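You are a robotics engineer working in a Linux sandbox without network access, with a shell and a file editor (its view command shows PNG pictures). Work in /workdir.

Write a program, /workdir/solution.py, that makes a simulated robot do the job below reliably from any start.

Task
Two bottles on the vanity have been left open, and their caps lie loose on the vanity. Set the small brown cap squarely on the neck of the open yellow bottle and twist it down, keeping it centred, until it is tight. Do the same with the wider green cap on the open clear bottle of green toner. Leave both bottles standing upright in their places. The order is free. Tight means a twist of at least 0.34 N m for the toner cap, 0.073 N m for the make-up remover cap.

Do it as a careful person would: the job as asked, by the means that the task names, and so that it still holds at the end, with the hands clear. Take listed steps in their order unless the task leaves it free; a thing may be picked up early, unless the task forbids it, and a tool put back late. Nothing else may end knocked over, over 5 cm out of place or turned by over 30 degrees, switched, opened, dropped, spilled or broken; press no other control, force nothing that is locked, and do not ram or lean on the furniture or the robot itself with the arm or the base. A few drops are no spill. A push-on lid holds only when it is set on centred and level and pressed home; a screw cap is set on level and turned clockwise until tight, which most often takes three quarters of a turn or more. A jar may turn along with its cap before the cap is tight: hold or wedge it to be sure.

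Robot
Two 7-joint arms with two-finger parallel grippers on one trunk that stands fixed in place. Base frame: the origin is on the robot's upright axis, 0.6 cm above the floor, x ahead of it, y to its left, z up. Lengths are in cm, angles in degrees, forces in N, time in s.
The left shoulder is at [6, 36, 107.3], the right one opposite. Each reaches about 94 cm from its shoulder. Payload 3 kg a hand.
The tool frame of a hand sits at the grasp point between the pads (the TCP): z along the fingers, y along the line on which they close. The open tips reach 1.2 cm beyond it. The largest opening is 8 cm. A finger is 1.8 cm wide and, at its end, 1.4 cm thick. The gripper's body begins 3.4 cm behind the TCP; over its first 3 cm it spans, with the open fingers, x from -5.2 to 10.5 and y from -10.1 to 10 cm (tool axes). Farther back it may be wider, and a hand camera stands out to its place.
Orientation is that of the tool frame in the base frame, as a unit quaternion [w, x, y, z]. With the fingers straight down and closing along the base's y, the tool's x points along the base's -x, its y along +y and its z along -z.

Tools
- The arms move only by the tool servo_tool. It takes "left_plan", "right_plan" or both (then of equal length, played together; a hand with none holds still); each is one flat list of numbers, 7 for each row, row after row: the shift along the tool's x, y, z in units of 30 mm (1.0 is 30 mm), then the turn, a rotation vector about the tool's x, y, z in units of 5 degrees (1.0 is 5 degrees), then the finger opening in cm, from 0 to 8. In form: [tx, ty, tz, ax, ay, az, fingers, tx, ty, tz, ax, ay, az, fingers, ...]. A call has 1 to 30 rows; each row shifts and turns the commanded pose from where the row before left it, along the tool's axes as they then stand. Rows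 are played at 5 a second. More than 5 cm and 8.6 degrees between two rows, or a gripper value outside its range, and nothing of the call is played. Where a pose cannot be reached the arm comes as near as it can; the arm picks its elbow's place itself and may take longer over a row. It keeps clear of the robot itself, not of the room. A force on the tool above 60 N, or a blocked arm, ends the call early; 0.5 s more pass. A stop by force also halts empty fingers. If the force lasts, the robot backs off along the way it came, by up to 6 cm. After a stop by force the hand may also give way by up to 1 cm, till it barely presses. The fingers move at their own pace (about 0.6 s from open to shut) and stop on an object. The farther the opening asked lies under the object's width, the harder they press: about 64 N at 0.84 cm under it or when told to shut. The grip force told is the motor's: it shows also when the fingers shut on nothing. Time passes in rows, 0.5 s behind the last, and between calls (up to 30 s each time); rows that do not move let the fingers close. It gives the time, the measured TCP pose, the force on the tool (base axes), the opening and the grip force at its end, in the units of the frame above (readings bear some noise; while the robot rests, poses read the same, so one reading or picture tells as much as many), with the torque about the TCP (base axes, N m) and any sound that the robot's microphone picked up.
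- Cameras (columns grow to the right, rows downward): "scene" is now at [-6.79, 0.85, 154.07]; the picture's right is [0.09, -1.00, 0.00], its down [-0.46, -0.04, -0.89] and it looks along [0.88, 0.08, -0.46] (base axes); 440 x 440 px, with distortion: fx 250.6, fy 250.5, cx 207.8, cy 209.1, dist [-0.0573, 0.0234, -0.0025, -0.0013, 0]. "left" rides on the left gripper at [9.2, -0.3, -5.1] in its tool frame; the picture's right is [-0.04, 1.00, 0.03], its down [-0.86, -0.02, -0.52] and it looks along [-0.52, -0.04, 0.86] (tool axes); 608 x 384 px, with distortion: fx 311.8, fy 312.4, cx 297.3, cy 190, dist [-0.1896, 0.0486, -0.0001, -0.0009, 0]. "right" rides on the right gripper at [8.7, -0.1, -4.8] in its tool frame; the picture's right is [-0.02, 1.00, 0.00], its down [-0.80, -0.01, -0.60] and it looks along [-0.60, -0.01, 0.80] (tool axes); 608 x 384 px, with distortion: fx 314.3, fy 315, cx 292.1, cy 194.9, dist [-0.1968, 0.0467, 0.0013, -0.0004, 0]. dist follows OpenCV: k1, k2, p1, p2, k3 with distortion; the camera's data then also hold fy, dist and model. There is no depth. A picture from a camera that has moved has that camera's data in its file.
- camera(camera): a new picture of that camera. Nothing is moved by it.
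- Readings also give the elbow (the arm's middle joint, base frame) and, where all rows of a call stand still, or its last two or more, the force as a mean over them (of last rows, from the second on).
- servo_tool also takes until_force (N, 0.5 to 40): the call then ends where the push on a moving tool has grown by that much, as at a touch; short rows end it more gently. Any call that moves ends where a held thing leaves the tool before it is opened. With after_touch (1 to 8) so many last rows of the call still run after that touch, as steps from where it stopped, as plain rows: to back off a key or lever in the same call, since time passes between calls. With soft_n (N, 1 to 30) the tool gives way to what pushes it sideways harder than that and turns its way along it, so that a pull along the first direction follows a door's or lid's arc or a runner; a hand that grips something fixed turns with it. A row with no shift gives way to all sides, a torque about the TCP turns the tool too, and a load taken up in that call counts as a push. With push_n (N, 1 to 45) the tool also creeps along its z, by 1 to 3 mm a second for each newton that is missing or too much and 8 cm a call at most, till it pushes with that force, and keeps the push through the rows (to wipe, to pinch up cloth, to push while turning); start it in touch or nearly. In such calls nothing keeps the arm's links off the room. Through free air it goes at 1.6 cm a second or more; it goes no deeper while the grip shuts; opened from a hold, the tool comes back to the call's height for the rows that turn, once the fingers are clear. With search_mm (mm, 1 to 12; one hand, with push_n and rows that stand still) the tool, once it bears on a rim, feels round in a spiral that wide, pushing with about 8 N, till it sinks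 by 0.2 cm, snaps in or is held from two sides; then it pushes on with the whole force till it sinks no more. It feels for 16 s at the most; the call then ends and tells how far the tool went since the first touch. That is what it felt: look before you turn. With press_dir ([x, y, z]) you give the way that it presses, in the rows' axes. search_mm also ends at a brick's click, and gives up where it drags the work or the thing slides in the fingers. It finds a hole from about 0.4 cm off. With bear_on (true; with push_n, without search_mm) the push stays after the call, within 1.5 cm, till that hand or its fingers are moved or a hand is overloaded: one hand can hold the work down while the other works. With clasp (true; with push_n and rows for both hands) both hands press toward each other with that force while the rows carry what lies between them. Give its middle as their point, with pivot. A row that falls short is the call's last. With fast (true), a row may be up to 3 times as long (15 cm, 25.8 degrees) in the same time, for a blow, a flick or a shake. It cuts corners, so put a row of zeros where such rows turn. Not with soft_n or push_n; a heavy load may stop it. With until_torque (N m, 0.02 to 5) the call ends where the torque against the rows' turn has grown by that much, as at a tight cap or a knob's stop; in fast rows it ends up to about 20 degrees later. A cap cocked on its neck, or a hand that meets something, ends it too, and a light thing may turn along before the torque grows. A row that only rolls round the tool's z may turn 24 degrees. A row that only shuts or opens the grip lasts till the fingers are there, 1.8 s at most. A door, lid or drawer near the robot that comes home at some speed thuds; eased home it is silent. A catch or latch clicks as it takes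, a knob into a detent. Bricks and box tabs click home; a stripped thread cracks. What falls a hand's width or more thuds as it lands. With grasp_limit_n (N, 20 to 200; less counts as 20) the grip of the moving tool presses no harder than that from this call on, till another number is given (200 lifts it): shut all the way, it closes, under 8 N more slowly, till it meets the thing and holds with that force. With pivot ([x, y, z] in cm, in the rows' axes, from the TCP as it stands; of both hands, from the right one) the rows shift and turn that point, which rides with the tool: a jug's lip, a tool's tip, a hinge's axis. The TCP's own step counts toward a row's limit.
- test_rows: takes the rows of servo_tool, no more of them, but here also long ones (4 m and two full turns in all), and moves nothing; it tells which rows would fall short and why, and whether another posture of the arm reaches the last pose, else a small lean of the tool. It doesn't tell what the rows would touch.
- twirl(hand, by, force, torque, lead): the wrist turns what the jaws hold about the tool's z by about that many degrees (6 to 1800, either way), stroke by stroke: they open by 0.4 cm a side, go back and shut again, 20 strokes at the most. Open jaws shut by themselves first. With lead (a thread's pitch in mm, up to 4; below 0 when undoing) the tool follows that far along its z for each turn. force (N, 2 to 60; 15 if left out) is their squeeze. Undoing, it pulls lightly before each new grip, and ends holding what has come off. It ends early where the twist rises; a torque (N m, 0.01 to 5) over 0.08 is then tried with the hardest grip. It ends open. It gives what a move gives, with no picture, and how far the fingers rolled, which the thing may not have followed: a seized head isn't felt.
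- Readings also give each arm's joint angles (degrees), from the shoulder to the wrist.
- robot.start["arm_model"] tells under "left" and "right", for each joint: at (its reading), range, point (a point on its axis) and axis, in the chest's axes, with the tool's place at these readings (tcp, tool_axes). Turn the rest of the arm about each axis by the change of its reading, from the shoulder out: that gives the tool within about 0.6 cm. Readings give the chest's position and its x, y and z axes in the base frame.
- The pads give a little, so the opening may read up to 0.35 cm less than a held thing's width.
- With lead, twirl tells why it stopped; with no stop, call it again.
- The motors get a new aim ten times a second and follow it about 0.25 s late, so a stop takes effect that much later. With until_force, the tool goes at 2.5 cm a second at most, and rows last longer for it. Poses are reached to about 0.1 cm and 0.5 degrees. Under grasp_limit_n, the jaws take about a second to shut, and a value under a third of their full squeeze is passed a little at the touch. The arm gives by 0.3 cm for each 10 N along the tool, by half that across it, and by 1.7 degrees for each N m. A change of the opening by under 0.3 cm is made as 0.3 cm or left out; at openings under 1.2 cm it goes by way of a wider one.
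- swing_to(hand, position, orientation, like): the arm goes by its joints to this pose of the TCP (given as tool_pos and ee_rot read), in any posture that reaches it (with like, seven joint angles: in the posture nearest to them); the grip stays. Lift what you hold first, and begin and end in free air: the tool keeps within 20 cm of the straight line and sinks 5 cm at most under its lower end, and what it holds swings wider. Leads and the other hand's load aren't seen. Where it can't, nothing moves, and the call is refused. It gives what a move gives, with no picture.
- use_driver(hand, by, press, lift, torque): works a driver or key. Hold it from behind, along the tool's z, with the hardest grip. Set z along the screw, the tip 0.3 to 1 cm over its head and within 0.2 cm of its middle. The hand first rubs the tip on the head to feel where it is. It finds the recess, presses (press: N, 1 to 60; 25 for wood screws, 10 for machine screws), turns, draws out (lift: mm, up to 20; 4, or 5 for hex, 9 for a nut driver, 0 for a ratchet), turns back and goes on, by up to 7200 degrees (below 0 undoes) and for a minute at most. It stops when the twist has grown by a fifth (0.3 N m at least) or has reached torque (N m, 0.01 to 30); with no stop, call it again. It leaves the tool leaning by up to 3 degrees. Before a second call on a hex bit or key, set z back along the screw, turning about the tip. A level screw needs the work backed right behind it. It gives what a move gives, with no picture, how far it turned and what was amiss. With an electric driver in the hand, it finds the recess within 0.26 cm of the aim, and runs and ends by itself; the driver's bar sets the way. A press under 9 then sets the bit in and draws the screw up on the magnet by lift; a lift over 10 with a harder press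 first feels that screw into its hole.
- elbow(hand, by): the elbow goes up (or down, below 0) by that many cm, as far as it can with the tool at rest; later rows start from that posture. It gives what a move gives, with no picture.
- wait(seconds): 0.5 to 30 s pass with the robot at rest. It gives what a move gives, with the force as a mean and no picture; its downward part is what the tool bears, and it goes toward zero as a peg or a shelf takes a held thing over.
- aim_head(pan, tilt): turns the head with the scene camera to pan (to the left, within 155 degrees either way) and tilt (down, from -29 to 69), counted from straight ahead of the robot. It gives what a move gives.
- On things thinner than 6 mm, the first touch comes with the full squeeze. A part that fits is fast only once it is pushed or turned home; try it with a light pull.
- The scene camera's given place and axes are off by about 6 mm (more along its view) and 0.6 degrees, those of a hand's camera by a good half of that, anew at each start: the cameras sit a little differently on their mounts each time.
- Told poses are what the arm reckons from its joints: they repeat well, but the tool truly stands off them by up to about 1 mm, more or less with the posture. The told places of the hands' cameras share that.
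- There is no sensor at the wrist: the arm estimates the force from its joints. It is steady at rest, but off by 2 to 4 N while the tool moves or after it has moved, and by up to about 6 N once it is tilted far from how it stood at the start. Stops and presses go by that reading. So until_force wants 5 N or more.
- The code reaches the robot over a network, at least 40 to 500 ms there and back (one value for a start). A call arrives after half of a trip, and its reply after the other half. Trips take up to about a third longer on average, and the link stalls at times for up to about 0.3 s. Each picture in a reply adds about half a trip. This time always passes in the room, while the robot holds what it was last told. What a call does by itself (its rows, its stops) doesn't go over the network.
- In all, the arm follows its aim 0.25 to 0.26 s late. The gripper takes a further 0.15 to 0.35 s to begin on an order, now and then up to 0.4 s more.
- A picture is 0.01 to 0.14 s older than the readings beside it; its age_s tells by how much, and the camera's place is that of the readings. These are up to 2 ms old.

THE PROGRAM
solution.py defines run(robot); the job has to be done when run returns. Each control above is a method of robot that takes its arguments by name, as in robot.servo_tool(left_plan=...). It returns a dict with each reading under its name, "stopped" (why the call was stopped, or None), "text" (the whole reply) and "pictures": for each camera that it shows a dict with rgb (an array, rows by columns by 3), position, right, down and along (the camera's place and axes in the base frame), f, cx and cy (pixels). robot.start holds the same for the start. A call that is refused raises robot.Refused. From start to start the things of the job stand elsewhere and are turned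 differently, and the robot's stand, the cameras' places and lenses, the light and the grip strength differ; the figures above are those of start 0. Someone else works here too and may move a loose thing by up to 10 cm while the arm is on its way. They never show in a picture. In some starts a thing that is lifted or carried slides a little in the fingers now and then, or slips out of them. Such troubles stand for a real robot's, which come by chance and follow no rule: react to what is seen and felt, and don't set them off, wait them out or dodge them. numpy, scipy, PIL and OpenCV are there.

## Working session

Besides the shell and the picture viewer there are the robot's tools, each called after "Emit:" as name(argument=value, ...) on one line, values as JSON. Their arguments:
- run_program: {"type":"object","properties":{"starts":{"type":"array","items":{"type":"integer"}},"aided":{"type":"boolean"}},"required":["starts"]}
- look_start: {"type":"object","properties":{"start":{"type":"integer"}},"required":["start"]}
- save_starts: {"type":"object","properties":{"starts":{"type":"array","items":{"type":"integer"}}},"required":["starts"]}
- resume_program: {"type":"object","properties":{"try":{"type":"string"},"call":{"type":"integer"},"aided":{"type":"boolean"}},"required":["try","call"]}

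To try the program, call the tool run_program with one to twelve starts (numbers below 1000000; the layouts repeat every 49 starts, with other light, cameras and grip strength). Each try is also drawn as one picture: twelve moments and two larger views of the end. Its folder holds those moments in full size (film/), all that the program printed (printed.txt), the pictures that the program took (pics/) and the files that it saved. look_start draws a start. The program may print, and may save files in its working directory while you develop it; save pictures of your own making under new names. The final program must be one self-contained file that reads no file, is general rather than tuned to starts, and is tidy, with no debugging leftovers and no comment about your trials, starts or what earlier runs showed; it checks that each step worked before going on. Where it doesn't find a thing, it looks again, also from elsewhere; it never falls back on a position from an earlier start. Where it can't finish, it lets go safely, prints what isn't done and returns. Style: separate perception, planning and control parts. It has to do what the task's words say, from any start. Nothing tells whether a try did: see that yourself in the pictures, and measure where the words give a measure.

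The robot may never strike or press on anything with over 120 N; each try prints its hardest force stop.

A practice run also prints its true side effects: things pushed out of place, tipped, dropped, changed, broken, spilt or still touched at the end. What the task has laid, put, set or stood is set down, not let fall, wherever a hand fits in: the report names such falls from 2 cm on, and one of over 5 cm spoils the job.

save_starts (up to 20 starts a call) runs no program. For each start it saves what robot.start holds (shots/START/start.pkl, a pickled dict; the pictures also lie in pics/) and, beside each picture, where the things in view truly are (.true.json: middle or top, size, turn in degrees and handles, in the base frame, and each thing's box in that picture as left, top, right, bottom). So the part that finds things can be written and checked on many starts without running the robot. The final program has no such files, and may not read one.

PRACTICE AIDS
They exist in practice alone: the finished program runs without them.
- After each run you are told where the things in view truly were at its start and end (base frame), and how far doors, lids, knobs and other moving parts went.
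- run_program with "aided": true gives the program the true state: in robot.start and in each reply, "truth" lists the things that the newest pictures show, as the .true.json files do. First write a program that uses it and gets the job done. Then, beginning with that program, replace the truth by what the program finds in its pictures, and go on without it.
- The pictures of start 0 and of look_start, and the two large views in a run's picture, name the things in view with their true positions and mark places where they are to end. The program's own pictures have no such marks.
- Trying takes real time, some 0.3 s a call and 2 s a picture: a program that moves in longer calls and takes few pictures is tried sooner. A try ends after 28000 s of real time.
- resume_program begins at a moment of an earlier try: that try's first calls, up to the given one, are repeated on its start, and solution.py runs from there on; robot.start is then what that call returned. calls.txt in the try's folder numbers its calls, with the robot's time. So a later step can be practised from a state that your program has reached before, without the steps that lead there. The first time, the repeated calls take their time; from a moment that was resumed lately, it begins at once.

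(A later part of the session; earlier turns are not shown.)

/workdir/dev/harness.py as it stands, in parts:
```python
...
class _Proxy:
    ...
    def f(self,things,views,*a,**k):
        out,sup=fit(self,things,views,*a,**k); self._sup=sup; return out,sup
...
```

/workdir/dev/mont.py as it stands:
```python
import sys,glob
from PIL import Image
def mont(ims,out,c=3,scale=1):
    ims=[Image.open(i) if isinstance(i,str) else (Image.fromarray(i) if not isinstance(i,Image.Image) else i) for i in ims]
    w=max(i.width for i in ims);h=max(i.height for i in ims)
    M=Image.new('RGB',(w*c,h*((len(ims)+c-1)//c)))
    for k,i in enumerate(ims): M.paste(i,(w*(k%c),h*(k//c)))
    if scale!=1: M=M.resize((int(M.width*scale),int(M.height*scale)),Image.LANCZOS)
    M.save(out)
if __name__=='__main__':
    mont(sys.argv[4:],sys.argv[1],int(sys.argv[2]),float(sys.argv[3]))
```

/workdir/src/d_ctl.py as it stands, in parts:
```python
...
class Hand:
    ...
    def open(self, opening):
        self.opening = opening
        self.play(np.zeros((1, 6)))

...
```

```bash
                                           orientation=[w, x, y, z], like=like)

    def touch_down(self, expected):
        """Lowers what the hand holds till it bears on something, about expected cm further down.

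        A touch that comes early is tried again, since the force reading wanders in motion.
        """
        floor = self.pose.shifted(-expected * UP)
        for _ in range(ATTEMPTS):
            before = self.pose.position[2]
            if not self.move(floor.shifted(-1.0 * UP), step=0.14, until_force=6):
                return False
            height = self.pose.position[2]
            if height < floor.position[2] + 0.4 or before - height < 0.2:
                break
        return True

    def press(self, force, **options):
        return self.play(np.zeros((5, 6)), push_n=force, press_dir=(-UP @ self.pose.axes).tolist(), **options)

    def open(self, opening):
        self.opening = opening
        self.play(np.zeros((1, 6)))

    def close(self, force):
        self.opening = 0
        self.play(np.zeros((1, 6)), grasp_limit_n=force)

    def twirl(self, by, **options):
        """One stroke that ends open. Returns how far it turned and whether the twist stopped it."""
        self.reading = self.robot.twirl(hand=self.side, by=by, force=20, **options)
        self.opening = self.gap
        stopped = self.reading["stopped"]
        if stopped and "twist" not in stopped:
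            raise Trouble(f"the twisting was cut short ({stopped})")
        return abs(self.reading["fingers rolled"]), bool(stopped)


class Job:
    """The sequence of the work, and what is known of the things meanwhile."""

    def __init__(self, robot):
        self.setbacks = (Trouble, robot.Refused)
        self.vision = Vision()
        self.left, self.right = Hand(robot, "left", self.vision), Hand(robot, "right", self.vision)
        lens = (robot.start["pictures"]["left"]["position"] - self.left.pose.position) @ self.left.pose.axes
        self.camera_reach = lens[0] + 2.2
        self.bench = self.clutter = None
        self.things = {}            # by name: the bottles, and the caps while they lie loose
        self.homes = {}             # by name: where each bottle was first taken from
        self.tight = set()          # names of the bottles whose caps are tight
        self.swerve = 0.0           # by which the left hand's heading avoids other things

    # ---- the whole job

    def run(self):
        if self.attempt(self.survey):
            tasks = [task for task in TASKS if task.bottle.name in self.things]
            tasks.sort(key=lambda task: self.bench.from_base(self.bottle(task).foot)[0])
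            for task in tasks:
                self.attempt(self.close_bottle, task)
                self.attempt(self.free_right_hand, task)
                if task is not tasks[-1]:
                    self.attempt(self.park, task)
            for task in reversed(tasks):
                self.attempt(self.return_home, task)
            self.attempt(self.clear_left_hand)
        self.report()

    def attempt(self, step, *arguments):
        try:
            step(*arguments)
        except self.setbacks as setback:
            print(f"{step.__name__.replace('_', ' ')}: {setback}")
            return False
        return True

    def report(self):
        undone = []
        for task in TASKS:
            name = task.bottle.name
            if name not in self.tight:
                undone.append(f"the {task.cap.name} is not tight on the {name}")
            if name not in self.things:
                undone.append(f"the {name} is not seen standing")
            elif name in self.homes and flat_distance(self.bottle(task).foot, self.homes[name]) > 1.5:
                undone.append(f"the {name} is not back in its place")
        print("Not done: " + "; ".join(undone) if undone else "Both caps are tight and both bottles are back.")

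    # ---- looking

    def bottle(self, task):
        if task.bottle.name not in self.things:
            raise Trouble(f"the {task.bottle.name} is not seen standing")
        return self.things[task.bottle.name]

    def others(self, *shapes):
        return [thing for name, thing in self.things.items() if name not in [shape.name for shape in shapes]]

    def height(self, above_counter):
        return self.bench.origin[2] + above_counter

    def look_from(self, place, heading, dip):
        self.right.rise(self.height(OVER_BOTTLES))
        self.right.move(look_pose(self.bench, place, heading, dip))
        return self.right.look()

    def counter_grid(self):
        return self.bench.to_base(grid([-9, -35, 0.1], [28, 30, 0.1], 0.5))

    def survey(self):
        """Finds the counter's height, the mat, the bottles and the caps."""
        self.left.go(Pose(np.array([45.0, 35.0, 122.0]), attitude(0)))
        self.left.swing(LEFT_REST, LEFT_POSTURE)
        views = []
        for position, heading, dip in FIRST_LOOKS:
            self.right.move(Pose(np.array(position, float), attitude(heading, dip)))
            views.append(self.right.look())
            if len(views) >= 3 and self.locate_bench(views):
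                break
        else:
            raise Trouble("the vanity with its mat was not found")
        views += [self.look_from(*look) for look in SURVEY_LOOKS]
        found = [self.vision.find(shape, views, self.counter_grid(), witnesses=3) for shape in SHAPES]
        found = self.vision.calibrate([thing for thing in found if thing], views)
        self.things = {thing.shape.name: thing for thing in found}
        for shape in SHAPES:
            if shape.name not in self.things:
                self.attempt(self.search, shape)
        self.clutter = self.vision.find_clutter(views, self.bench, self.others())

    def locate_bench(self, views):
        space = grid([46, -30, 78], [96, 30, 94], 1.0)
        for shape in (GREEN_CAP, REMOVER):
            thing = self.vision.find(shape, views, space, witnesses=2)
            self.bench = thing and self.vision.find_bench(views, at_height(space.mean(axis=(0, 1, 2)), thing.foot[2]))
            if self.bench:
                return True
        return False

    def search(self, shape):
        """Looks for a thing from one place after another, in the end with the left hand out of sight."""
        self.things.pop(shape.name, None)
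        for _ in range(2):
            views = []
            for look in SEARCH_LOOKS:
                views.append(self.look_from(*look))
                thing = len(views) > 1 and self.vision.find(shape, views[-4:], self.counter_grid(), witnesses=2)
                if thing:
                    self.things[shape.name] = thing
                    return
            self.clear_left_hand()
        raise Trouble(f"the {shape.name} was not found")

    # ---- the left hand and the bottles

    def bottle_grip(self, task, foot):
        return plan_bottle_grip(self.bench, foot, task.waist, self.camera_reach, self.swerve)

    def face_bottle(self, task):
        """Brings the open left hand before a bottle and measures where it stands."""
        for _ in range(ATTEMPTS):
            bottle = self.bottle(task)
            balls = thing_balls(self.others(bottle.shape))

            def room(swerve):
                grip = plan_bottle_grip(self.bench, bottle.foot, task.waist, self.camera_reach, swerve)
                return min(0.5, *(clearance(grip.backed_off(back), BOTTLE_OPENING, balls) for back in range(8)))

            self.swerve = max((0, -12, 10, -25), key=room)
            if room(self.swerve) < 0:
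                raise Trouble(f"there is no room to grip the {bottle.shape.name}")
            stand = self.bottle_grip(task, bottle.foot).backed_off(STAND_OFF).shifted(0.3 * UP)
            self.left.opening = BOTTLE_OPENING
            if flat_distance(self.left.pose.position, stand.position) > 3:
                self.left.travel(stand, self.height(LEFT_OVER_BOTTLES))
            seen = self.vision.measure(bottle, [self.left.look(), self.right.look()], (0.3, 0.3, 0.1))
            if seen:
                self.things[bottle.shape.name] = seen
                return
            self.clear_left_hand()
            self.search(bottle.shape)
            self.rest_right_hand()
        raise Trouble(f"the {task.bottle.name} does not stay where it was seen")

    def take_bottle(self, task):
        """Grips a bottle where it stands, unless it is held already."""
        for _ in range(ATTEMPTS):
            if self.left.holds(task.bottle) and flat_distance(self.left.pose.position, self.bottle(task).foot) < 1.5:
                self.homes.setdefault(task.bottle.name, self.bottle(task).foot)
                return
            self.release_bottle()
            self.face_bottle(task)
            grip = self.bottle_grip(task, self.bottle(task).foot)
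            self.left.go(grip.backed_off(4.0), step=1.0)
            if self.left.move(grip, step=0.5, until_force=9):
                self.left.go(grip.backed_off(STAND_OFF), step=1.0)
                continue
            self.left.settle(grip)
            self.left.close(40)
        raise Trouble(f"the {task.bottle.name} could not be gripped")

    def release_bottle(self):
        if self.left.opening == 0:
            self.left.open(BOTTLE_OPENING)
            self.left.go(self.left.pose.backed_off(STAND_OFF).shifted(0.3 * UP), step=0.8)

    def bring(self, task, goal):
        """Stands a bottle at the goal, taking a fresh grip whenever it has slid in the fingers."""
        for _ in range(3 * ATTEMPTS):
            if flat_distance(self.bottle(task).foot, goal) < 1.0:
                return
            self.take_bottle(task)
            try:
                self.carry(task, goal)
            finally:
                self.set_down(task)
            self.face_bottle(task)
        raise Trouble(f"the {task.bottle.name} could not be brought to its spot")

    def carry(self, task, goal):
        """Carries the held bottle toward the goal, stage by stage, for as long as it sits firmly."""
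        bottle, gap = self.bottle(task), self.left.gap
        stripe = self.vision.stripe(bottle, self.left.look())
        offset = bottle.foot - self.left.pose.position
        route = [bottle.foot] + plan_route(self.bench, bottle.foot, goal)
        hurdle = max([0] + [thing.shape.height for thing in self.others(bottle.shape) if in_the_way(thing, route)])
        if hurdle > GREEN_CAP.height:
            raise Trouble(f"the other bottle is in the way of the {bottle.shape.name}")
        z = self.height(max(LIFT, hurdle + 1.2))
        for stage in route:
            stopped = self.left.move(self.bottle_grip(task, at_height(stage, z)), step=0.8)
            view = self.left.look()
            held = Thing(bottle.shape, self.left.pose.position + offset)
            if stopped or self.left.gap < gap - 0.12 or self.vision.slide(stripe, self.vision.stripe(held, view)) > 1.2:
                return

    def set_down(self, task):
        self.left.touch_down(self.left.pose.position[2] - self.height(task.waist))
        foot = at_height(self.left.pose.position, self.height(0.1))
        self.things[task.bottle.name] = Thing(self.bottle(task).shape, foot)
        self.release_bottle()

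    def park(self, task):
        """Stands a bottle at the right end of the strip, out of the way of the other one."""
        self.bring(task, plan_spot(self.bench, range(-21, -29, -1), self.others(task.bottle), self.clutter, room=12.5))

    def return_home(self, task):
        if task.bottle.name in self.homes:
            self.bring(task, self.homes[task.bottle.name])

    def clear_left_hand(self):
        self.release_bottle()
        self.left.travel(LEFT_REST, self.height(LEFT_OVER_BOTTLES))

    # ---- the right hand and the caps

    def close_bottle(self, task):
        for _ in range(ATTEMPTS):
            if self.attempt(self.set_cap_on, task):
                self.tighten(task)
                return
            self.right.rise(self.height(OVER_BOTTLES))
        raise Trouble(f"the {task.cap.name} could not be set on")

    def set_cap_on(self, task):
        """Ends with the bottle held at the work spot and the cap seated on its neck."""
        spot = plan_work_spot(self.bench, self.others(task.bottle, task.cap), self.clutter)
        if not self.right.holds(task.cap):
            cap = self.things.get(task.cap.name)
            route = plan_route(self.bench, self.bottle(task).foot, spot)
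            if cap and flat_distance(cap.foot, spot) > 11 and not in_the_way(cap, route):
                self.bring(task, spot)
            self.take_bottle(task)
            self.pick_cap(task.cap)
        self.right.travel(Pose(spot + (OVER_BOTTLES + 1) * UP, attitude(25)), self.height(OVER_BOTTLES))
        self.bring(task, spot)
        self.take_bottle(task)
        self.seat_cap(task)

    def pick_cap(self, shape):
        opening = 2 * shape.radius + CAP_PLAY
        for _ in range(ATTEMPTS):
            self.right.open(opening)
            if shape.name not in self.things:
                self.search(shape)
            cap = self.things[shape.name]
            grip = self.cap_grip(cap)
            self.right.travel(grip.shifted(17 * UP), self.height(OVER_BOTTLES))
            views = []
            for above in (6.0, 2.5, 0.0):
                views.append(self.right.look())
                if not self.vision.measure(cap, views[-1:], (0.2, 0.2, 0.05), learn=False):
                    break
                cap = self.vision.measure(cap, views[-1:], (0.3, 0.3, 0.1), learn=above == 0)
                grip = Pose(self.vision.top(cap) - 0.75 * UP, grip.axes)
                if above:
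                    self.right.go(grip.shifted(above * UP), step=1.5)
            else:
                self.right.move(grip, step=0.4, until_force=8)
                if self.right.pose.position[2] < grip.position[2] + 0.7:
                    self.right.close(25)
            del self.things[shape.name]
            if self.right.holds(shape):
                self.right.move(self.right.pose.shifted(2 * UP), step=0.5)
                if self.held_cap(shape):
                    return
        raise Trouble(f"the {shape.name} could not be picked up")

    def cap_grip(self, cap):
        """A clear grip on a cap; the left hand makes way if it has to."""
        balls, top = thing_balls(self.others(cap.shape)), self.vision.top(cap)
        left = hand_balls(self.left.pose, self.left.gap)
        grip = plan_cap_grip(cap, top, np.concatenate([balls, left]), self.clutter)
        if not grip:
            self.clear_left_hand()
            grip = plan_cap_grip(cap, top, balls, self.clutter)
        if not grip:
            raise Trouble(f"there is no clear way to the {cap.shape.name}")
        return grip

    def held_cap(self, shape):
        """The cap as it sits between the right fingers, or None if it isn't there."""
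        view, pose = self.right.look(), self.right.pose
        if not self.right.holds(shape):
            return None
        for depth in (0.75, -0.3):
            guess = Thing(shape, pose.position - (shape.height - depth) * UP)
            cap = self.vision.measure(guess, [view], (0.5, 0.5, 0.7), lean=10.0, learn=False)
            if cap and cap.tilt < 3.5:
                level = Thing(shape, cap.foot, -pose.axes[:2, 2])
                return self.vision.measure(level, [view], (0.5, 0.5, 0.7), learn=False) or cap
            if cap:
                return cap
        raise Trouble(f"the {shape.name} cannot be made out between the fingers")

    def seat_cap(self, task):
        """Measures neck and cap, lowers the cap over the neck and checks that it has sunk home."""
        bottle, views = self.bottle(task), []
        for heading, above in ((25, 5.0), (85, 3.5), (TWIST_HEADING, 2.5)):
            self.right.go(Pose(self.vision.top(bottle) + (task.cap.height + above - 0.5) * UP, attitude(heading)))
            views.append(self.right.look())
        bottle = self.vision.measure(bottle, views, (0.3, 0.3, 0.15), lean=1.0)
        if not bottle or bottle.tilt > 3:
            self.release_bottle()
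            raise Trouble(f"the {task.bottle.name} is not seen upright in the left hand")
        mouth = self.vision.top(bottle)
        cap = self.held_cap(task.cap)
        if not cap:
            raise Trouble(f"the {task.cap.name} has slipped out")
        over = level_cap_pose(self.right.pose, cap, mouth, TWIST_HEADING)
        self.right.settle(over.shifted(0.3 * UP))
        self.right.touch_down(0.3 + task.seat)
        if over.position[2] - self.right.pose.position[2] < task.seat - 0.4:
            self.right.press(8, search_mm=4)
        else:
            self.right.press(6)
        cap = self.held_cap(task.cap)
        if not cap or mouth[2] - cap.foot[2] < task.seat - 0.4 or flat_distance(cap.foot, mouth) > 0.7:
            raise Trouble(f"the {task.cap.name} did not sink over the neck")
        self.things[task.bottle.name] = bottle

    def tighten(self, task):
        """Twists the seated cap stroke by stroke, each from over the neck's middle, till it is tight."""
        bottle = self.bottle(task)
        top = self.vision.top(bottle) + (task.cap.height - task.seat) * UP
        self.things[task.bottle.name] = replace(bottle, shape=task.capped)
        self.right.open(2 * task.cap.radius + CAP_PLAY)
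        turned, tight = 0.0, False
        while not tight:
            if turned > 900:
                raise Trouble(f"the {task.cap.name} turns without getting tight")
            self.right.settle(Pose(top - (0.5 + 0.4 * min(turned, 270) / 360) * UP, attitude(TWIST_HEADING)))
            rolled, tight = self.right.twirl(STROKE, torque=task.torque, lead=4)
            turned += rolled
        self.tight.add(task.bottle.name)

    def free_right_hand(self, task):
        self.rest_right_hand()

    def rest_right_hand(self):
        self.right.travel(look_pose(self.bench, *RIGHT_REST), self.height(OVER_BOTTLES))


def run(robot):
    Job(robot).run()
EOF
python3 - <<'EOF'
s=open('c_plan.py').read()
s=s.replace('''def look_pose(''','''LEFT_REST = Pose(np.array([55.0, 34.0, 118.0]), attitude(-65, 10))
LEFT_POSTURE = [0, 0, 0, 130, 110, 70, -130]    # leaves the wrist room for all grips from the side


def look_pose(''')
open('c_plan.py','w').write(s)
EOF
cat > ../dev/harness.py <<'EOF'


# ---------------- development harness
import pickle as _pk, sys as _sys, time as _time, traceback as _tb
np.set_printoptions(suppress=True, precision=2, linewidth=200)
_TN={'toner bottle':'toner bottle','yellow bottle':'make-up remover bottle','green cap':'toner cap','brown cap':'make-up remover cap'}
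_T={}; _LOG=[]; _OUT=[]
def _say(*a): _OUT.append(' '.join(str(x) for x in a))
def _where():
    n=[f.name for f in _tb.extract_stack() if f.name in Job.__dict__ and f.name not in('run','attempt')]
    return '/'.join(n[-2:])
def _foot(name):
    t=_T.get(_TN[name])
    return None if t is None else np.array([*t['centre'][:2],t['centre'][2]])
class _Proxy:
    def __init__(s,r): s._r=r; s.start=r.start; s.Refused=r.Refused; s.n=0
    def __getattr__(s,k):
        f=getattr(s._r,k)
        def call(**kw):
            r=f(**kw); s.n+=1
            _LOG.append((k,kw,{a:({c:{x:y for x,y in p.items() if x!='rgb'} for c,p in b.items()} if a=='pictures' else b) for a,b in r.items()}))
            if k=='camera':
                for t in r.get('truth') or []:
                    if t['name'] in _TN.values():
                        o=_T.get(t['name']); _T[t['name']]=t
                        if o is None or np.linalg.norm(np.subtract(o['centre'],t['centre']))>.15 or abs(o['tilt']-t['tilt'])>1 or abs(o['yaw']-t['yaw'])>3: _say('     TRUE',t['name'],t['centre'],t['yaw'],t['tilt'])
            elif k!='wait':
                h=kw.get('hand') or ('left' if 'left_plan' in kw else 'right')
                o={a:b for a,b in kw.items() if a in('until_force','push_n','search_mm','grasp_limit_n','by')}
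                ex={a:b for a,b in r.items() if b and not a.startswith(('left','right','chest','head')) and a not in('text','t','truth','pictures','stopped')}
                _say(s.n,r['t'],_where(),h[0].upper(),np.array(r[h+'_tool_pos']),'F',np.array(r[h+'_wrist_force']),'g',r[h+'_finger_gap'],o or '',ex or '',('STOP '+r['stopped'][:110]) if r['stopped'] else '')
            return r
        return call
def _spy():
    fit=Vision._fit
    def f(self,things,views,*a,**k):
        out,sup=fit(self,things,views,*a,**k); self._sup=sup; return out,sup
    Vision._fit=f
    def wrap(name):
        g=getattr(Vision,name)
        def w(self,*a,**k):
            r=g(self,*a,**k)
            for t in (r if isinstance(r,list) else [r]):
                if isinstance(t,Thing):
                    c=_foot(t.shape.name); hh=[x for x in SHAPES if x.name==t.shape.name][0].height
                    _say('     SEE',name,t.shape.name,t.foot,'tilt %.1f'%t.tilt,'err',None if c is None else t.point(hh/2)-c,'sup',self._sup[0] if name=='measure' else '')
                else: _say('     SEE',name,t,getattr(getattr(a[0],'shape',a[0]),'name',''),getattr(self,'_sup','') if t is None else '')
            return r
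        setattr(Vision,name,w)
    for n in('find','measure','calibrate','find_bench'): wrap(n)
    sl=Vision.slide
    def slide(a,b):
        r=sl(a,b)
        if r>.15: _say('     SLIDE',r)
        return r
    Vision.slide=staticmethod(slide)
_spy()
_run=run
def run(robot):
    _T.clear(); _LOG.clear(); _OUT.clear()
    _LOG.append(('start',{},{a:({c:{x:y for x,y in p.items() if x!='rgb'} for c,p in b.items()} if a=='pictures' else b) for a,b in robot.start.items()}))
    try: _run(_Proxy(robot))
    finally:
        if not getattr(robot,'is_replay',False) is True:
            _pk.dump(_LOG,open('log.pkl','wb')); open('trace.txt','w').write('\n'.join(_OUT)+'\n')
EOF
cat > ../dev/build.sh <<'EOF'
#!/bin/bash
cd /workdir
cat src/a_head.py src/b_see.py src/c_plan.py src/d_ctl.py > solution.py
if [ "$1" != final ]; then cat dev/harness.py $1 >> solution.py; fi
python3 -m pyflakes solution.py 2>/dev/null; python3 -c "import solution" && wc -l solution.py
EOF
chmod +x ../dev/build.sh; ../dev/build.sh
```

```text
1134 solution.py
```

Emit:
run_program(starts=[14], aided=true)

```text
start 14: the program crashed; ended at 567 s after 428 calls; force stops 1, the hardest at 65 N; side effects: eye remover was pushed out of place; toner was pushed out of place; eye remover is still touched; picture: runs/012_start14/film.png
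truly, at the start (base frame, cm): make-up remover bottle middle [84.3, 17.6, 93.0], turned 74.0 degrees; toner bottle middle [72.1, 18.2, 93.8], turned 10.0 degrees; make-up remover cap middle [65.3, -2.1, 86.6], turned -85.0 degrees; lipstick cap middle [94.0, 1.7, 119.2], turned -115.0 degrees; mascara middle [94.8, -0.3, 120.0], turned -85.0 degrees; lipstick cap middle [94.3, 3.9, 119.2], turned -115.0 degrees; lipstick cap middle [93.8, 6.0, 119.2], turned -115.0 degrees; lipstick middle [93.8, 6.0, 117.5], turned -115.0 degrees; toner cap middle [58.9, 6.0, 86.7], turned -89.0 degrees; eye pencil middle [71.5, 3.4, 85.9], turned -3.0 degrees; false lashes box middle [93.9, 3.8, 105.1], turned -85.0 degrees; eye cream tube middle [93.5, 10.0, 118.8], turned -97.0 degrees; lip gloss middle [97.1, 0.4, 109.9], turned 5.0 degrees; lash serum bottle middle [98.0, 2.0, 119.9], turned -115.0 degrees; mascara middle [96.9, 2.7, 109.9], turned 5.0 degrees; tweezers arm middle [68.8, 7.5, 85.9], turned to -0.0 degrees (shut 0.0, open 5.0)
truly, at the end (base frame, cm): make-up remover bottle middle [58.2, 11.6, 92.8], turned 66.0 degrees; toner bottle middle [60.0, -14.3, 93.6], turned 13.0 degrees; make-up remover cap middle [65.3, -2.1, 86.6], turned -85.0 degrees; eye pencil middle [71.5, 3.5, 85.9], turned -3.0 degrees; tweezers arm middle [68.8, 7.5, 85.9], turned to -0.0 degrees (shut 0.0, open 5.0); tweezers middle [68.6, 7.9, 85.9], turned -149.0 degrees; tweezers arm middle [69.4, 10.9, 85.9], turned to -0.0 degrees (shut 0.0, open 5.0); tweezers middle [69.2, 11.3, 85.9], turned -151.0 degrees; powder brush middle [78.3, 1.2, 86.9], turned 11.0 degrees; tail comb middle [77.6, -3.3, 85.6], turned -176.0 degrees; lip pencil middle [79.7, 8.2, 85.9], turned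 -173.0 degrees; eyeshadow brush middle [81.2, 6.7, 85.9], turned 3.0 degrees; eye pencil middle [80.0, 9.5, 85.8], turned -171.0 degrees; lip brush middle [80.4, 11.2, 85.8], turned 9.0 degrees; woven vinyl mat middle [84.2, 9.1, 85.3], turned -85.0 degrees; eyeshadow brush middle [92.7, 6.8, 92.7], turned 95.0 degrees
truly, parts that move: tweezers arm turns from 0 (shut) to 5 (open) degrees: -0 at the start, -0 to -0 on the way, -0 at the end; tweezers arm turns from 0 (shut) to 5 (open) degrees: -0 at the start, -0 to -0 on the way, -0 at the end; tweezers arm turns from 0 (shut) to 5 (open) degrees: -0 at the start, -0 to -0 on the way, -0 at the end; blush compact lid turns from 0 (shut) to 125 (open) degrees: -0 at the start, -0 to -0 on the way, -0 at the end; organiser small upper drawer slides from 0 (shut) to 110 (open) mm: 0.1 at the start, 0.1 to 0.1 on the way, 0.1 at the end; blush compact lid turns from 0 (shut) to 125 (open) degrees: -0 at the start, -0 to -0 on the way, -0 at the end; blush compact lid turns from 0 (shut) to 125 (open) degrees: -0 at the start, -0 to -0 on the way, -0 at the end; powder compact lid turns from 0 (shut) to 125 (open) degrees: -0 at the start, -0 to -0 on the way, -0 at the end
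set cap on: the green cap has slipped out
set cap on: the green cap was not found
set cap on: the left hand did not arrive (stopped in row 7 (left hand): the force on the tool passed its limit at 65 N (the readings are from after the stop) (hand on the other arm); the commanded pose is now the measured one)
set cap on: the green cap was not found
close bottle: the green cap could not be set on
Traceback (most recent call last):
  File "solution.py", line 1131, in run
    try: _run(_Proxy(robot))
         ~~~~^^^^^^^^^^^^^^^
  File "solution.py", line 1069, in run
    Job(robot).run()
    ~~~~~~~~~~~~~~^^
  File "solution.py", line 744, in run
    self.attempt(self.close_bottle, task)
    ~~~~~~~~~~~~^^^^^^^^^^^^^^^^^^^^^^^^^
  File "solution.py", line 755, in attempt
    step(*arguments)
    ~~~~^^^^^^^^^^^^
  File "solution.py", line 943, in close_bottle
    if self.attempt(self.set_cap_on, task):
       ~~~~~~~~~~~~^^^^^^^^^^^^^^^^^^^^^^^
  File "solution.py", line 755, in attempt
    step(*arguments)
    ~~~~^^^^^^^^^^^^
  File "solution.py", line 958, in set_cap_on
    self.pick_cap(task.cap)
    ~~~~~~~~~~~~~^^^^^^^^^^
  File "solution.py", line 979, in pick_cap
    grip = Pose(self.vision.top(cap) - 0.75 * UP, grip.axes)
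                ~~~~~~~~~~~~~~~^^^^^
  File "solution.py", line 279, in top
    return thing.point(thing.shape.height * (1 + self.state[self._size_slots(thing.shape)[1]]))
           ^^^^^^^^^^^
AttributeError: 'NoneType' object has no attribute 'point'
```

```bash
cd /workdir; cut -c1-190 runs/012_start14/trace.txt | head -105; echo ...; tail -12 runs/012_start14/trace.txt | cut -c1-190
```

```text
1 1.4 survey L [ 45.02  34.95 121.9 ] F [-0.5  0.3 -1.9] g 7.99   
2 5.2 survey L [ 54.99  33.97 117.96] F [-0.1 -1.3 -0.4] g 7.99   
3 7.1 survey R [ 54.94  -0.04 122.06] F [0.2 0.  0.3] g 7.99   
     TRUE make-up remover bottle [84.3, 17.6, 93.0] 74.0 0
     TRUE toner bottle [72.1, 18.2, 93.8] 10.0 0
     TRUE toner cap [58.9, 6.0, 86.7] -89.0 0
     TRUE make-up remover cap [65.3, -2.1, 86.6] -85.0 0
6 11.1 survey R [ 60.07 -13.98 122.03] F [-0.6  0.7  1.6] g 7.99   
9 15.7 survey R [ 49.9    6.04 120.83] F [-1.2  0.3  1.1] g 7.99   
     SEE find green cap [58.85  5.97 85.13] tilt 0.0 err [-0.05 -0.03 -0.07] sup 
     SEE find_bench Bench(origin=array([62.5 ,  6.92, 85.13]), yaw=4)  
12 19.6 survey/look_from R [ 57.11  12.54 113.19] F [-1.2  0.4  3.1] g 7.99   
15 23.7 survey/look_from R [ 53.34  -4.71 113.21] F [-1.   1.6  1.3] g 7.99   
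18 27.7 survey/look_from R [ 69.18  -3.63 113.25] F [-1.2  1.6  2.6] g 7.99   
     SEE find green cap [58.85  5.97 85.23] tilt 0.0 err [-0.05 -0.03  0.03] sup 
     SEE find yellow bottle [84.32 17.54 85.32] tilt 0.0 err [ 0.02 -0.06 -0.08] sup 
     SEE find toner bottle [72.13 18.17 85.28] tilt 0.0 err [ 0.03 -0.03 -0.12] sup 
     SEE find brown cap [65.33 -2.16 85.33] tilt 0.0 err [ 0.03 -0.06 -0.07] sup 
     SEE calibrate green cap [58.86  5.98 85.27] tilt 0.0 err [-0.04 -0.02  0.07] sup 
     SEE calibrate yellow bottle [84.31 17.52 85.5 ] tilt 0.0 err [ 0.01 -0.08  0.1 ] sup 
     SEE calibrate toner bottle [72.12 18.14 85.44] tilt 0.0 err [ 0.02 -0.06  0.04] sup 
     SEE calibrate brown cap [65.33 -2.15 85.45] tilt 0.0 err [ 0.03 -0.05  0.05] sup 
21 35.0 take_bottle/face_bottle L [ 69.13  24.43 115.27] F [-0.2  0.7 -1.5] g 5.51   
22 38.3 take_bottle/face_bottle L [69.14 24.5  97.16] F [ 0.5 -0.8 -0.6] g 5.51   
     SEE measure toner bottle [72.11 18.23 85.42] tilt 0.0 err [0.01 0.03 0.02] sup [0.58 0.66]
27 42.7 set_cap_on/take_bottle L [70.42 21.87 96.84] F [-0.3  0.2 -0.9] g 5.51   
28 45.2 set_cap_on/take_bottle L [72.08 18.23 96.74] F [ 0.7  0.2 -2.1] g 5.51 {'until_force': 9}  
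29 46.1 set_cap_on/take_bottle L [72.12 18.24 96.83] F [ 0.3  0.  -1.4] g 5.51   
31 49.0 set_cap_on/take_bottle L [72.12 18.24 96.86] F [ 0.3 -0.2 -1.4] g 4.16 {'grasp_limit_n': 40}  
32 50.5 set_cap_on/pick_cap R [ 69.25  -3.65 113.2 ] F [-1.2  2.3  1.4] g 5.61   
33 52.6 set_cap_on/pick_cap R [ 58.84   5.93 110.1 ] F [-0.6 -0.1  1.8] g 5.61   
34 54.1 set_cap_on/pick_cap R [ 58.82   5.99 104.51] F [-0.5  0.5  1.8] g 5.61   
     SEE measure green cap [58.84  5.98 85.27] tilt 0.0 err [-0.06 -0.02  0.07] sup [0.94]
     SEE measure green cap [58.84  5.98 85.26] tilt 0.0 err [-0.06 -0.02  0.06] sup [0.94]
37 57.9 set_cap_on/pick_cap R [58.81  5.94 93.49] F [0.3 0.7 2.4] g 5.61   
     SEE measure green cap [58.84  5.95 85.26] tilt 0.0 err [-0.06 -0.05  0.06] sup [0.97]
     SEE measure green cap [58.84  5.95 85.27] tilt 0.0 err [-0.06 -0.05  0.07] sup [0.97]
40 60.7 set_cap_on/pick_cap R [58.79  5.97 90.04] F [-1.5  0.   1.8] g 5.61   
     SEE measure green cap [58.84  5.93 85.28] tilt 0.0 err [-0.06 -0.07  0.08] sup [1.]
     SEE measure green cap [58.84  5.93 85.28] tilt 0.0 err [-0.06 -0.07  0.08] sup [1.]
43 64.3 set_cap_on/pick_cap R [58.89  5.9  87.5 ] F [-0.4 -0.3  2.1] g 5.61 {'until_force': 8}  
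44 66.2 set_cap_on/pick_cap R [58.9   5.9  87.51] F [-0.3 -0.3  2.2] g 3.96 {'grasp_limit_n': 25}  
45 67.9 set_cap_on/pick_cap R [58.9   5.9  89.53] F [-0.4 -0.8  0.9] g 3.96   
     TRUE toner cap [58.9, 6.0, 88.7] -88.0 0
     SEE measure green cap [58.86  5.92 87.23] tilt 0.4 err [-0.05 -0.07  0.03] sup [0.73]
     SEE measure green cap [58.85  5.93 87.22] tilt 0.1 err [-0.05 -0.07  0.02] sup [0.72]
48 71.5 close_bottle/set_cap_on R [58.85  6.01 99.52] F [-0.2  1.4  0.8] g 3.46  {'stopped in row 7 (right hand)': 'the held thing left the tool; the commanded pose is now the measured one'}
49 73.7 close_bottle/set_cap_on R [ 58.15  11.61 111.1 ] F [-0.3 -0.3  2. ] g 0.0  {'heard': 'thud'} 
52 76.5 bring/carry L [72.12 18.19 99.11] F [ 1.4 -0.6 -2.1] g 4.16   
     TRUE toner bottle [72.2, 18.2, 96.1] 10.0 0
55 79.9 bring/carry L [68.01 17.92 99.1 ] F [ 1.8 -0.6 -2.1] g 4.16   
     TRUE toner bottle [68.1, 17.9, 96.1] 10.0 0
58 83.2 bring/carry L [63.85 17.71 99.18] F [ 1.  -1.  -1.7] g 4.16   
     TRUE toner bottle [63.9, 17.7, 96.2] 10.0 0
61 86.6 bring/carry L [59.76 17.36 99.13] F [ 1.9 -0.1 -1.2] g 4.16   
     TRUE toner bottle [59.8, 17.4, 96.1] 10.0 0
64 89.5 bring/carry L [58.97 14.49 99.15] F [ 1.1  1.2 -1.6] g 4.16   
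     TRUE toner bottle [59.0, 14.5, 96.1] 10.0 0
67 92.5 bring/carry L [58.19 11.64 99.13] F [ 0.2  0.4 -1.8] g 4.16   
     TRUE toner bottle [58.2, 11.6, 96.1] 10.0 0
70 98.7 bring/set_down L [58.13 11.66 96.59] F [ 0.2 -0.7  0.5] g 4.16 {'until_force': 6} {'stopped in row 20 (left hand)': "the force on the tool changed by as much as was asked; the comman
71 99.8 set_down/release_bottle L [58.13 11.66 96.58] F [ 0.1 -0.5  0.7] g 5.54   
72 102.3 set_down/release_bottle L [55.15 17.98 96.9 ] F [ 1.3 -1.2 -0.7] g 5.54   
     TRUE toner bottle [58.2, 11.7, 93.6] 10.0 0
     SEE measure toner bottle [58.14 11.72 85.21] tilt 0.0 err [-0.06  0.02  0.01] sup [0.61 0.88]
     SEE measure toner bottle [58.13 11.72 85.21] tilt 0.0 err [-0.07  0.02  0.01] sup [0.56 0.88]
81 109.9 set_cap_on/take_bottle L [56.44 15.38 96.63] F [ 1.3  0.  -0.8] g 5.54   
82 112.4 set_cap_on/take_bottle L [58.15 11.7  96.55] F [-0.1  0.6 -1. ] g 5.54 {'until_force': 9}  
83 113.3 set_cap_on/take_bottle L [58.12 11.74 96.59] F [ 0.8 -0.6 -0.4] g 5.54   
85 116.3 set_cap_on/take_bottle L [58.12 11.75 96.61] F [ 0.6 -0.6 -0.7] g 4.16 {'grasp_limit_n': 40}  
86 117.4 set_cap_on/seat_cap R [ 58.17  11.74 109.5 ] F [0.  0.3 1.3] g 0.0   
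89 121.3 set_cap_on/seat_cap R [ 58.14  11.75 107.92] F [-1.1  0.9  1.7] g 0.0   
92 125.3 set_cap_on/seat_cap R [ 58.21  11.71 106.92] F [-0.4 -0.2  1.5] g 0.0   
     SEE measure toner bottle [58.24 11.67 85.17] tilt 0.3 err [ 0.   -0.01 -0.03] sup [0.83 0.84 0.89]
97 129.7 close_bottle R [ 58.13  11.74 110.17] F [-2.   0.7 -0.2] g 0.0   
98 131.0 set_cap_on/pick_cap R [ 58.14  11.73 110.14] F [-2.2  0.4 -0.2] g 5.54   
99 134.3 search/look_from R [ 62.     0.87 112.1 ] F [-1.   0.5  0.5] g 5.54   
102 138.3 search/look_from R [ 62.65   4.96 112.03] F [-1.7  1.2  1.5] g 5.54   
     SEE find None green cap [[0.09 0.08]]
105 141.4 search/look_from R [ 57.07  12.56 113.04] F [-1.1  1.3  1.5] g 5.54   
     SEE find None green cap [[0.02 0.03 0.  ]]
108 145.9 search/look_from R [ 53.23  -4.78 113.07] F [-0.8  1.1  0.7] g 5.54   
     SEE find None green cap [[0.   0.05 0.   0.11]]
111 150.2 search/look_from R [ 69.22  -3.65 113.23] F [-1.   0.8  1.1] g 5.54   
     SEE find None green cap [[0.   0.   0.   0.31]]
114 155.2 search/look_from R [ 63.74 -11.05 112.09] F [-2.   1.3  2. ] g 5.54   
     SEE find None green cap [[0.   0.36 0.   0.03]]
117 161.3 search/look_from R [ 64.61   5.04 112.03] F [-0.5  1.4  0.8] g 5.54   
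     SEE find None green cap [[0.   0.25 0.   0.03]]
120 166.5 search/look_from R [ 58.93  14.69 112.11] F [-1.4  0.9  0.4] g 5.54   
     SEE find None green cap [[0.22 0.   0.02 0.  ]]
123 169.6 clear_left_hand/release_bottle L [58.12 11.75 96.61] F [ 0.7 -0.1 -1.4] g 5.54   
124 172.1 clear_left_hand/release_bottle L [55.16 18.07 96.93] F [ 1.7 -2.2 -0.8] g 5.54   
125 175.4 search/clear_left_hand L [ 55.07  17.92 113.87] F [  3.7  -2.8 -45.2] g 5.54   
126 177.5 search/clear_left_hand L [ 55.18  34.12 119.64] F [ 1.1 -1.1  0. ] g 5.54   
127 179.4 search/look_from R [ 61.86   0.91 112.14] F [-2.   0.6  0.7] g 5.54   
130 183.4 search/look_from R [ 62.68   4.93 112.17] F [-1.   1.5  0.2] g 5.54   
     SEE find None green cap [[0.   0.12]]
133 186.7 search/look_from R [ 57.06  12.56 113.11] F [-1.2  0.   1. ] g 5.54   
     SEE find None green cap [[0.  0.  0.3]]
136 191.4 search/look_from R [ 53.3   -4.75 113.12] F [-0.6  0.8  1.5] g 5.54   
     SEE find None green cap [[0.  0.  0.3 0. ]]
139 195.9 search/look_from R [ 69.21  -3.56 113.17] F [-1.6 -0.1  1.1] g 5.54   
     SEE find None green cap [[0.   0.   0.   0.25]]
142 200.9 search/look_from R [ 63.74 -11.11 112.15] F [-0.2  0.8  1.9] g 5.54   
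...
417 552.3 set_cap_on/take_bottle L [58.16 11.57 95.24] F [ 0.9 -0.4 -1.7] g 4.22 {'grasp_limit_n': 40} {'stops so far': '1, the hardest at 65 N'} 
418 553.8 set_cap_on/pick_cap R [ 58.98 -29.39 115.11] F [-2.5  0.9  1.1] g 4.06  {'stops so far': '1, the hardest at 65 N'} 
419 557.1 set_cap_on/pick_cap R [ 65.33  -2.14 110.11] F [-1.6  1.2  2.6] g 4.06  {'stops so far': '1, the hardest at 65 N'} 
420 558.6 set_cap_on/pick_cap R [ 65.3   -2.12 104.12] F [-0.1  0.4  2.4] g 4.06  {'stops so far': '1, the hardest at 65 N'} 
     SEE measure brown cap [65.27 -2.14 85.44] tilt 0.0 err [-0.03 -0.04  0.04] sup [0.73]
     SEE measure brown cap [65.27 -2.14 85.43] tilt 0.0 err [-0.03 -0.04  0.03] sup [0.73]
423 562.4 set_cap_on/pick_cap R [65.3  -2.08 93.11] F [-0.9  1.1  1.8] g 4.06  {'stops so far': '1, the hardest at 65 N'} 
     SEE measure brown cap [65.29 -2.19 85.41] tilt 0.0 err [-0.01 -0.09  0.01] sup [0.73]
     SEE measure brown cap [65.29 -2.17 85.38] tilt 0.0 err [-0.01 -0.07 -0.02] sup [0.73]
426 565.2 set_cap_on/pick_cap R [65.21 -2.2  89.51] F [-0.2  1.   2.8] g 4.06  {'stops so far': '1, the hardest at 65 N'} 
     SEE measure brown cap [65.29 -2.15 85.37] tilt 0.0 err [-0.01 -0.05 -0.03] sup [0.59]
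     SEE measure None brown cap [[0.42]]
```

```bash
cd /workdir; grep -n "TRUE toner cap" runs/012_start14/trace.txt; P=runs/012_start14/pics; python3 dev/mont.py dev/a.png 3 0.9 $P/047_right.png $P/076_right.png $P/101_right.png $P/104_right.png $P/110_right.png $P/113_right.png $P/116_right.png $P/119_right.png $P/428_right.png; python3 - <<'EOF'
import pickle
L=pickle.load(open('/workdir/runs/012_start14/log.pkl','rb'))
for i in (48,49): print(L[i][2]['stopped'],[l for l in L[i][2]['text'].split('\n') if not l.startswith(('left','chest','head'))])
EOF
```

```text
6:     TRUE toner cap [58.9, 6.0, 86.7] -89.0 0
44:     TRUE toner cap [58.9, 6.0, 88.7] -88.0 0
stopped in row 7 (right hand): the held thing left the tool; the commanded pose is now the measured one ['t: 71.5', 'right_tool_pos: [58.85, 6.01, 99.52]', 'right_ee_rot: [0.001, -0.574, 0.819, -0.003]', 'right_wrist_force: [-0.2, 1.4, 0.8]', 'right_wrist_torque: [-0.08, -0.08, 0.19]', 'right_finger_gap: 3.46', 'right_finger_force: 0.0', 'right_joint angles: [36.0, 26.0, 2.9, 93.7, -1.8, 60.3, -30.4]', 'right_elbow: [22.89, -23.1, 132.09]', "right joints allow a turn about the tool's z of: [160.0, -190.0]", 'stopped in row 7 (right hand): the held thing left the tool; the commanded pose is now the measured one']
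None ['t: 73.7', 'right_tool_pos: [58.15, 11.61, 111.1]', 'right_ee_rot: [0.0, -0.215, 0.977, 0.0]', 'right_wrist_force: [-0.3, -0.3, 2.0]', 'right_wrist_torque: [0.1, -0.01, 0.17]', 'right_finger_gap: 0.0', 'right_finger_force: 33.9', 'right_joint angles: [43.5, 29.0, -1.6, 71.8, 0.8, 79.1, 17.1]', 'right_elbow: [22.5, -20.6, 130.9]', "right joints allow a turn about the tool's z of: [110.0, -240.0]", 'heard: thud']Traceback (most recent call last):
  File "/workdir/dev/mont.py", line 11, in <module>
    mont(sys.argv[4:],sys.argv[1],int(sys.argv[2]),float(sys.argv[3]))
    ~~~~^^^^^^^^^^^^^^^^^^^^^^^^^^^^^^^^^^^^^^^^^^^^^^^^^^^^^^^^^^^^^^
  File "/workdir/dev/mont.py", line 4, in mont
    ims=[Image.open(i) if isinstance(i,str) else (Image.fromarray(i) if not isinstance(i,Image.Image) else i) for i in ims]
         ~~~~~~~~~~^^^
    fp = builtins.open(filename, "rb")
FileNotFoundError: [Errno 2] No such file or directory: 'runs/012_start14/pics/047_right.png'
```

View /workdir/dev/a.png

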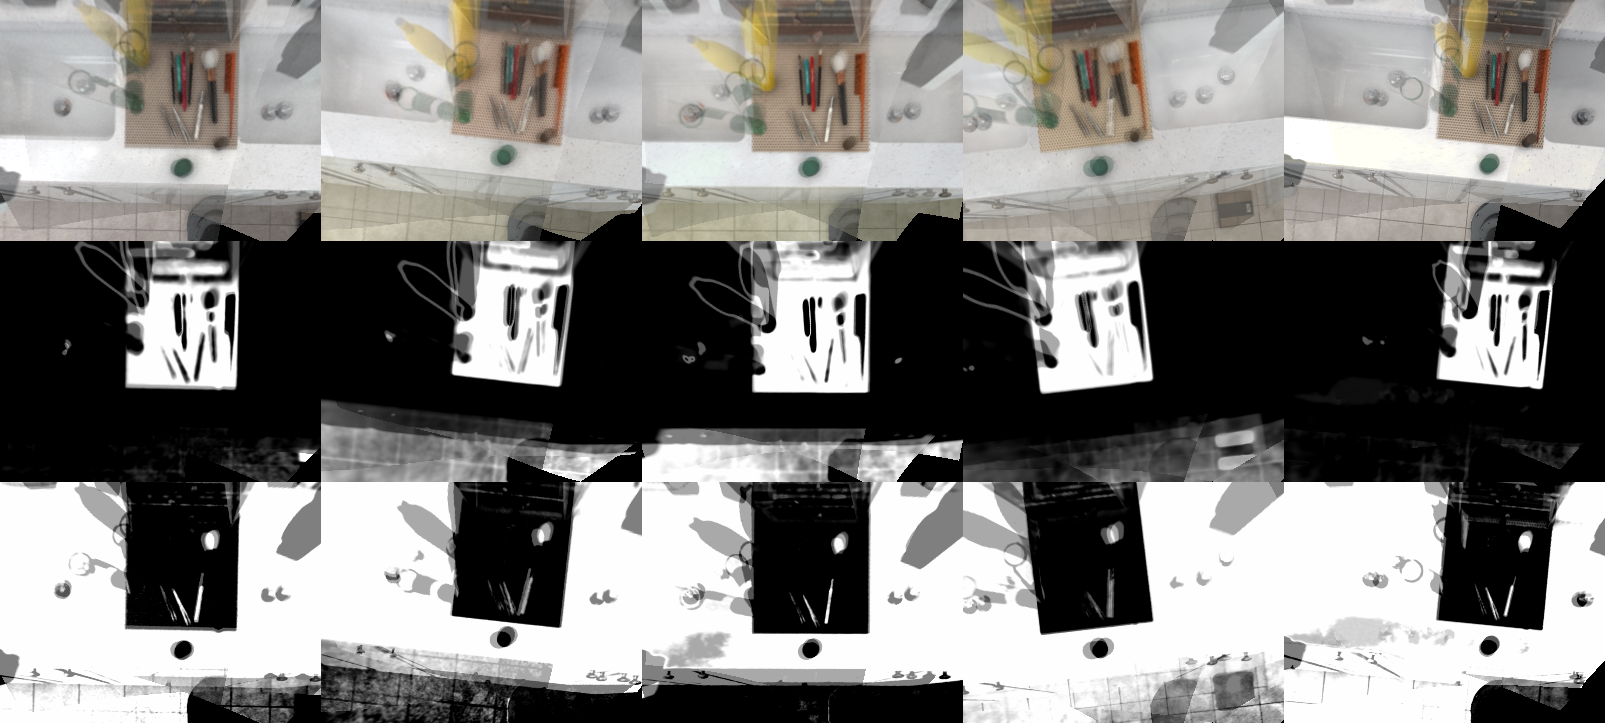

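```bash
cd /workdir; rm dev/a.png; ls runs/012_start14/pics/*.png | xargs -n1 basename | tr '\n' ' ' | cut -c1-1200; ls runs/012_start14/pics/*.png | wc -l; du -sh runs/012_start14/*; ls runs/012_start14/film
```

```text
000_left.png 000_right.png 000_scene.png 006_right.png 010_right.png 014_right.png 017_right.png 021_right.png 025_right.png 030_left.png 033_right.png 045_right.png 049_right.png 052_right.png 058_right.png 063_left.png 067_left.png 070_left.png 074_left.png 077_left.png 081_left.png 084_left.png 090_left.png 093_right.png 095_left.png 097_right.png 107_right.png 110_right.png 114_right.png 116_right.png 122_right.png 125_right.png 129_right.png 132_right.png 136_right.png 139_right.png 143_right.png 146_right.png 154_right.png 158_right.png 161_right.png 164_right.png 168_right.png 171_right.png 175_right.png 178_right.png 185_left.png 187_right.png 199_right.png 202_right.png 206_right.png 209_right.png 212_right.png 216_right.png 219_right.png 222_right.png 230_right.png 233_right.png 237_right.png 240_right.png 243_right.png 246_right.png 250_right.png 253_right.png 259_left.png 262_right.png 275_left.png 279_left.png 284_left.png 286_right.png 288_left.png 290_right.png 300_left.png 303_left.png 306_left.png 309_left.png 312_left.png 316_left.png 322_left.png 324_right.png 326_left.png 328_right.png 336_left.png 339_left.png 344_left.png 346_right.png 348_left.png 350_right.p
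117
12K	runs/012_start14/calls.txt
2.5M	runs/012_start14/film
1.3M	runs/012_start14/film.png
1.8M	runs/012_start14/log.pkl
40M	runs/012_start14/pics
4.0K	runs/012_start14/printed.txt
56K	runs/012_start14/solution.py
32K	runs/012_start14/trace.txt
00_0s.png
01_24s.png
02_53s.png
03_78s.png
04_105s.png
05_134s.png
06_183s.png
07_231s.png
08_287s.png
09_356s.png
10_464s.png
11_567s.png
```

```bash
cd /workdir/dev; cat > lg.py <<'EOF'
import pickle,glob,sys,numpy as np
from PIL import Image
def load(run):
    d='/workdir/runs/'+run; L=pickle.load(open(d+'/log.pkl','rb'))
    fs=sorted([f for f in glob.glob(d+'/pics/*.png') if '/000_' not in f],key=lambda f:int(f.split('/')[-1].split('_')[0]))
    idx=[i for i,l in enumerate(L) if l[0]=='camera']
    return L,dict(zip(idx,fs))
def pic(L,F,i,cam=None):
    i=min(k for k in F if k>=i and (cam is None or L[k][1]['camera']==cam))
    c=L[i][1]['camera']; return c,dict(L[i][2]['pictures'][c],rgb=np.array(Image.open(F[i]).convert('RGB')))
if __name__=='__main__':
    from mont import mont
    # lg.py cols scale run:i,i,i ...
    ims=[]
    for a in sys.argv[3:]:
        r,ii=a.split(':'); L,F=load(r)
        ims+=[pic(L,F,int(i.strip('lr')),{'l':'left','r':'right'}.get(i[-1]))[1]['rgb'] for i in ii.split(',')]
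    mont(ims,'/workdir/dev/a.png',int(sys.argv[1]),float(sys.argv[2]))
EOF
python3 lg.py 3 0.85 012_start14:46r,74r,100r,103r,109r,112r,115r,118r,427r; sed -n 55,64p ../runs/012_start14/calls.txt
```

```text
55 79.9 s servo_tool
56 81.0 s wait
57 81.2 s camera
58 83.2 s servo_tool
59 84.4 s wait
60 84.6 s camera
61 86.6 s servo_tool
62 87.8 s wait
63 88.0 s camera
64 89.5 s servo_tool
```

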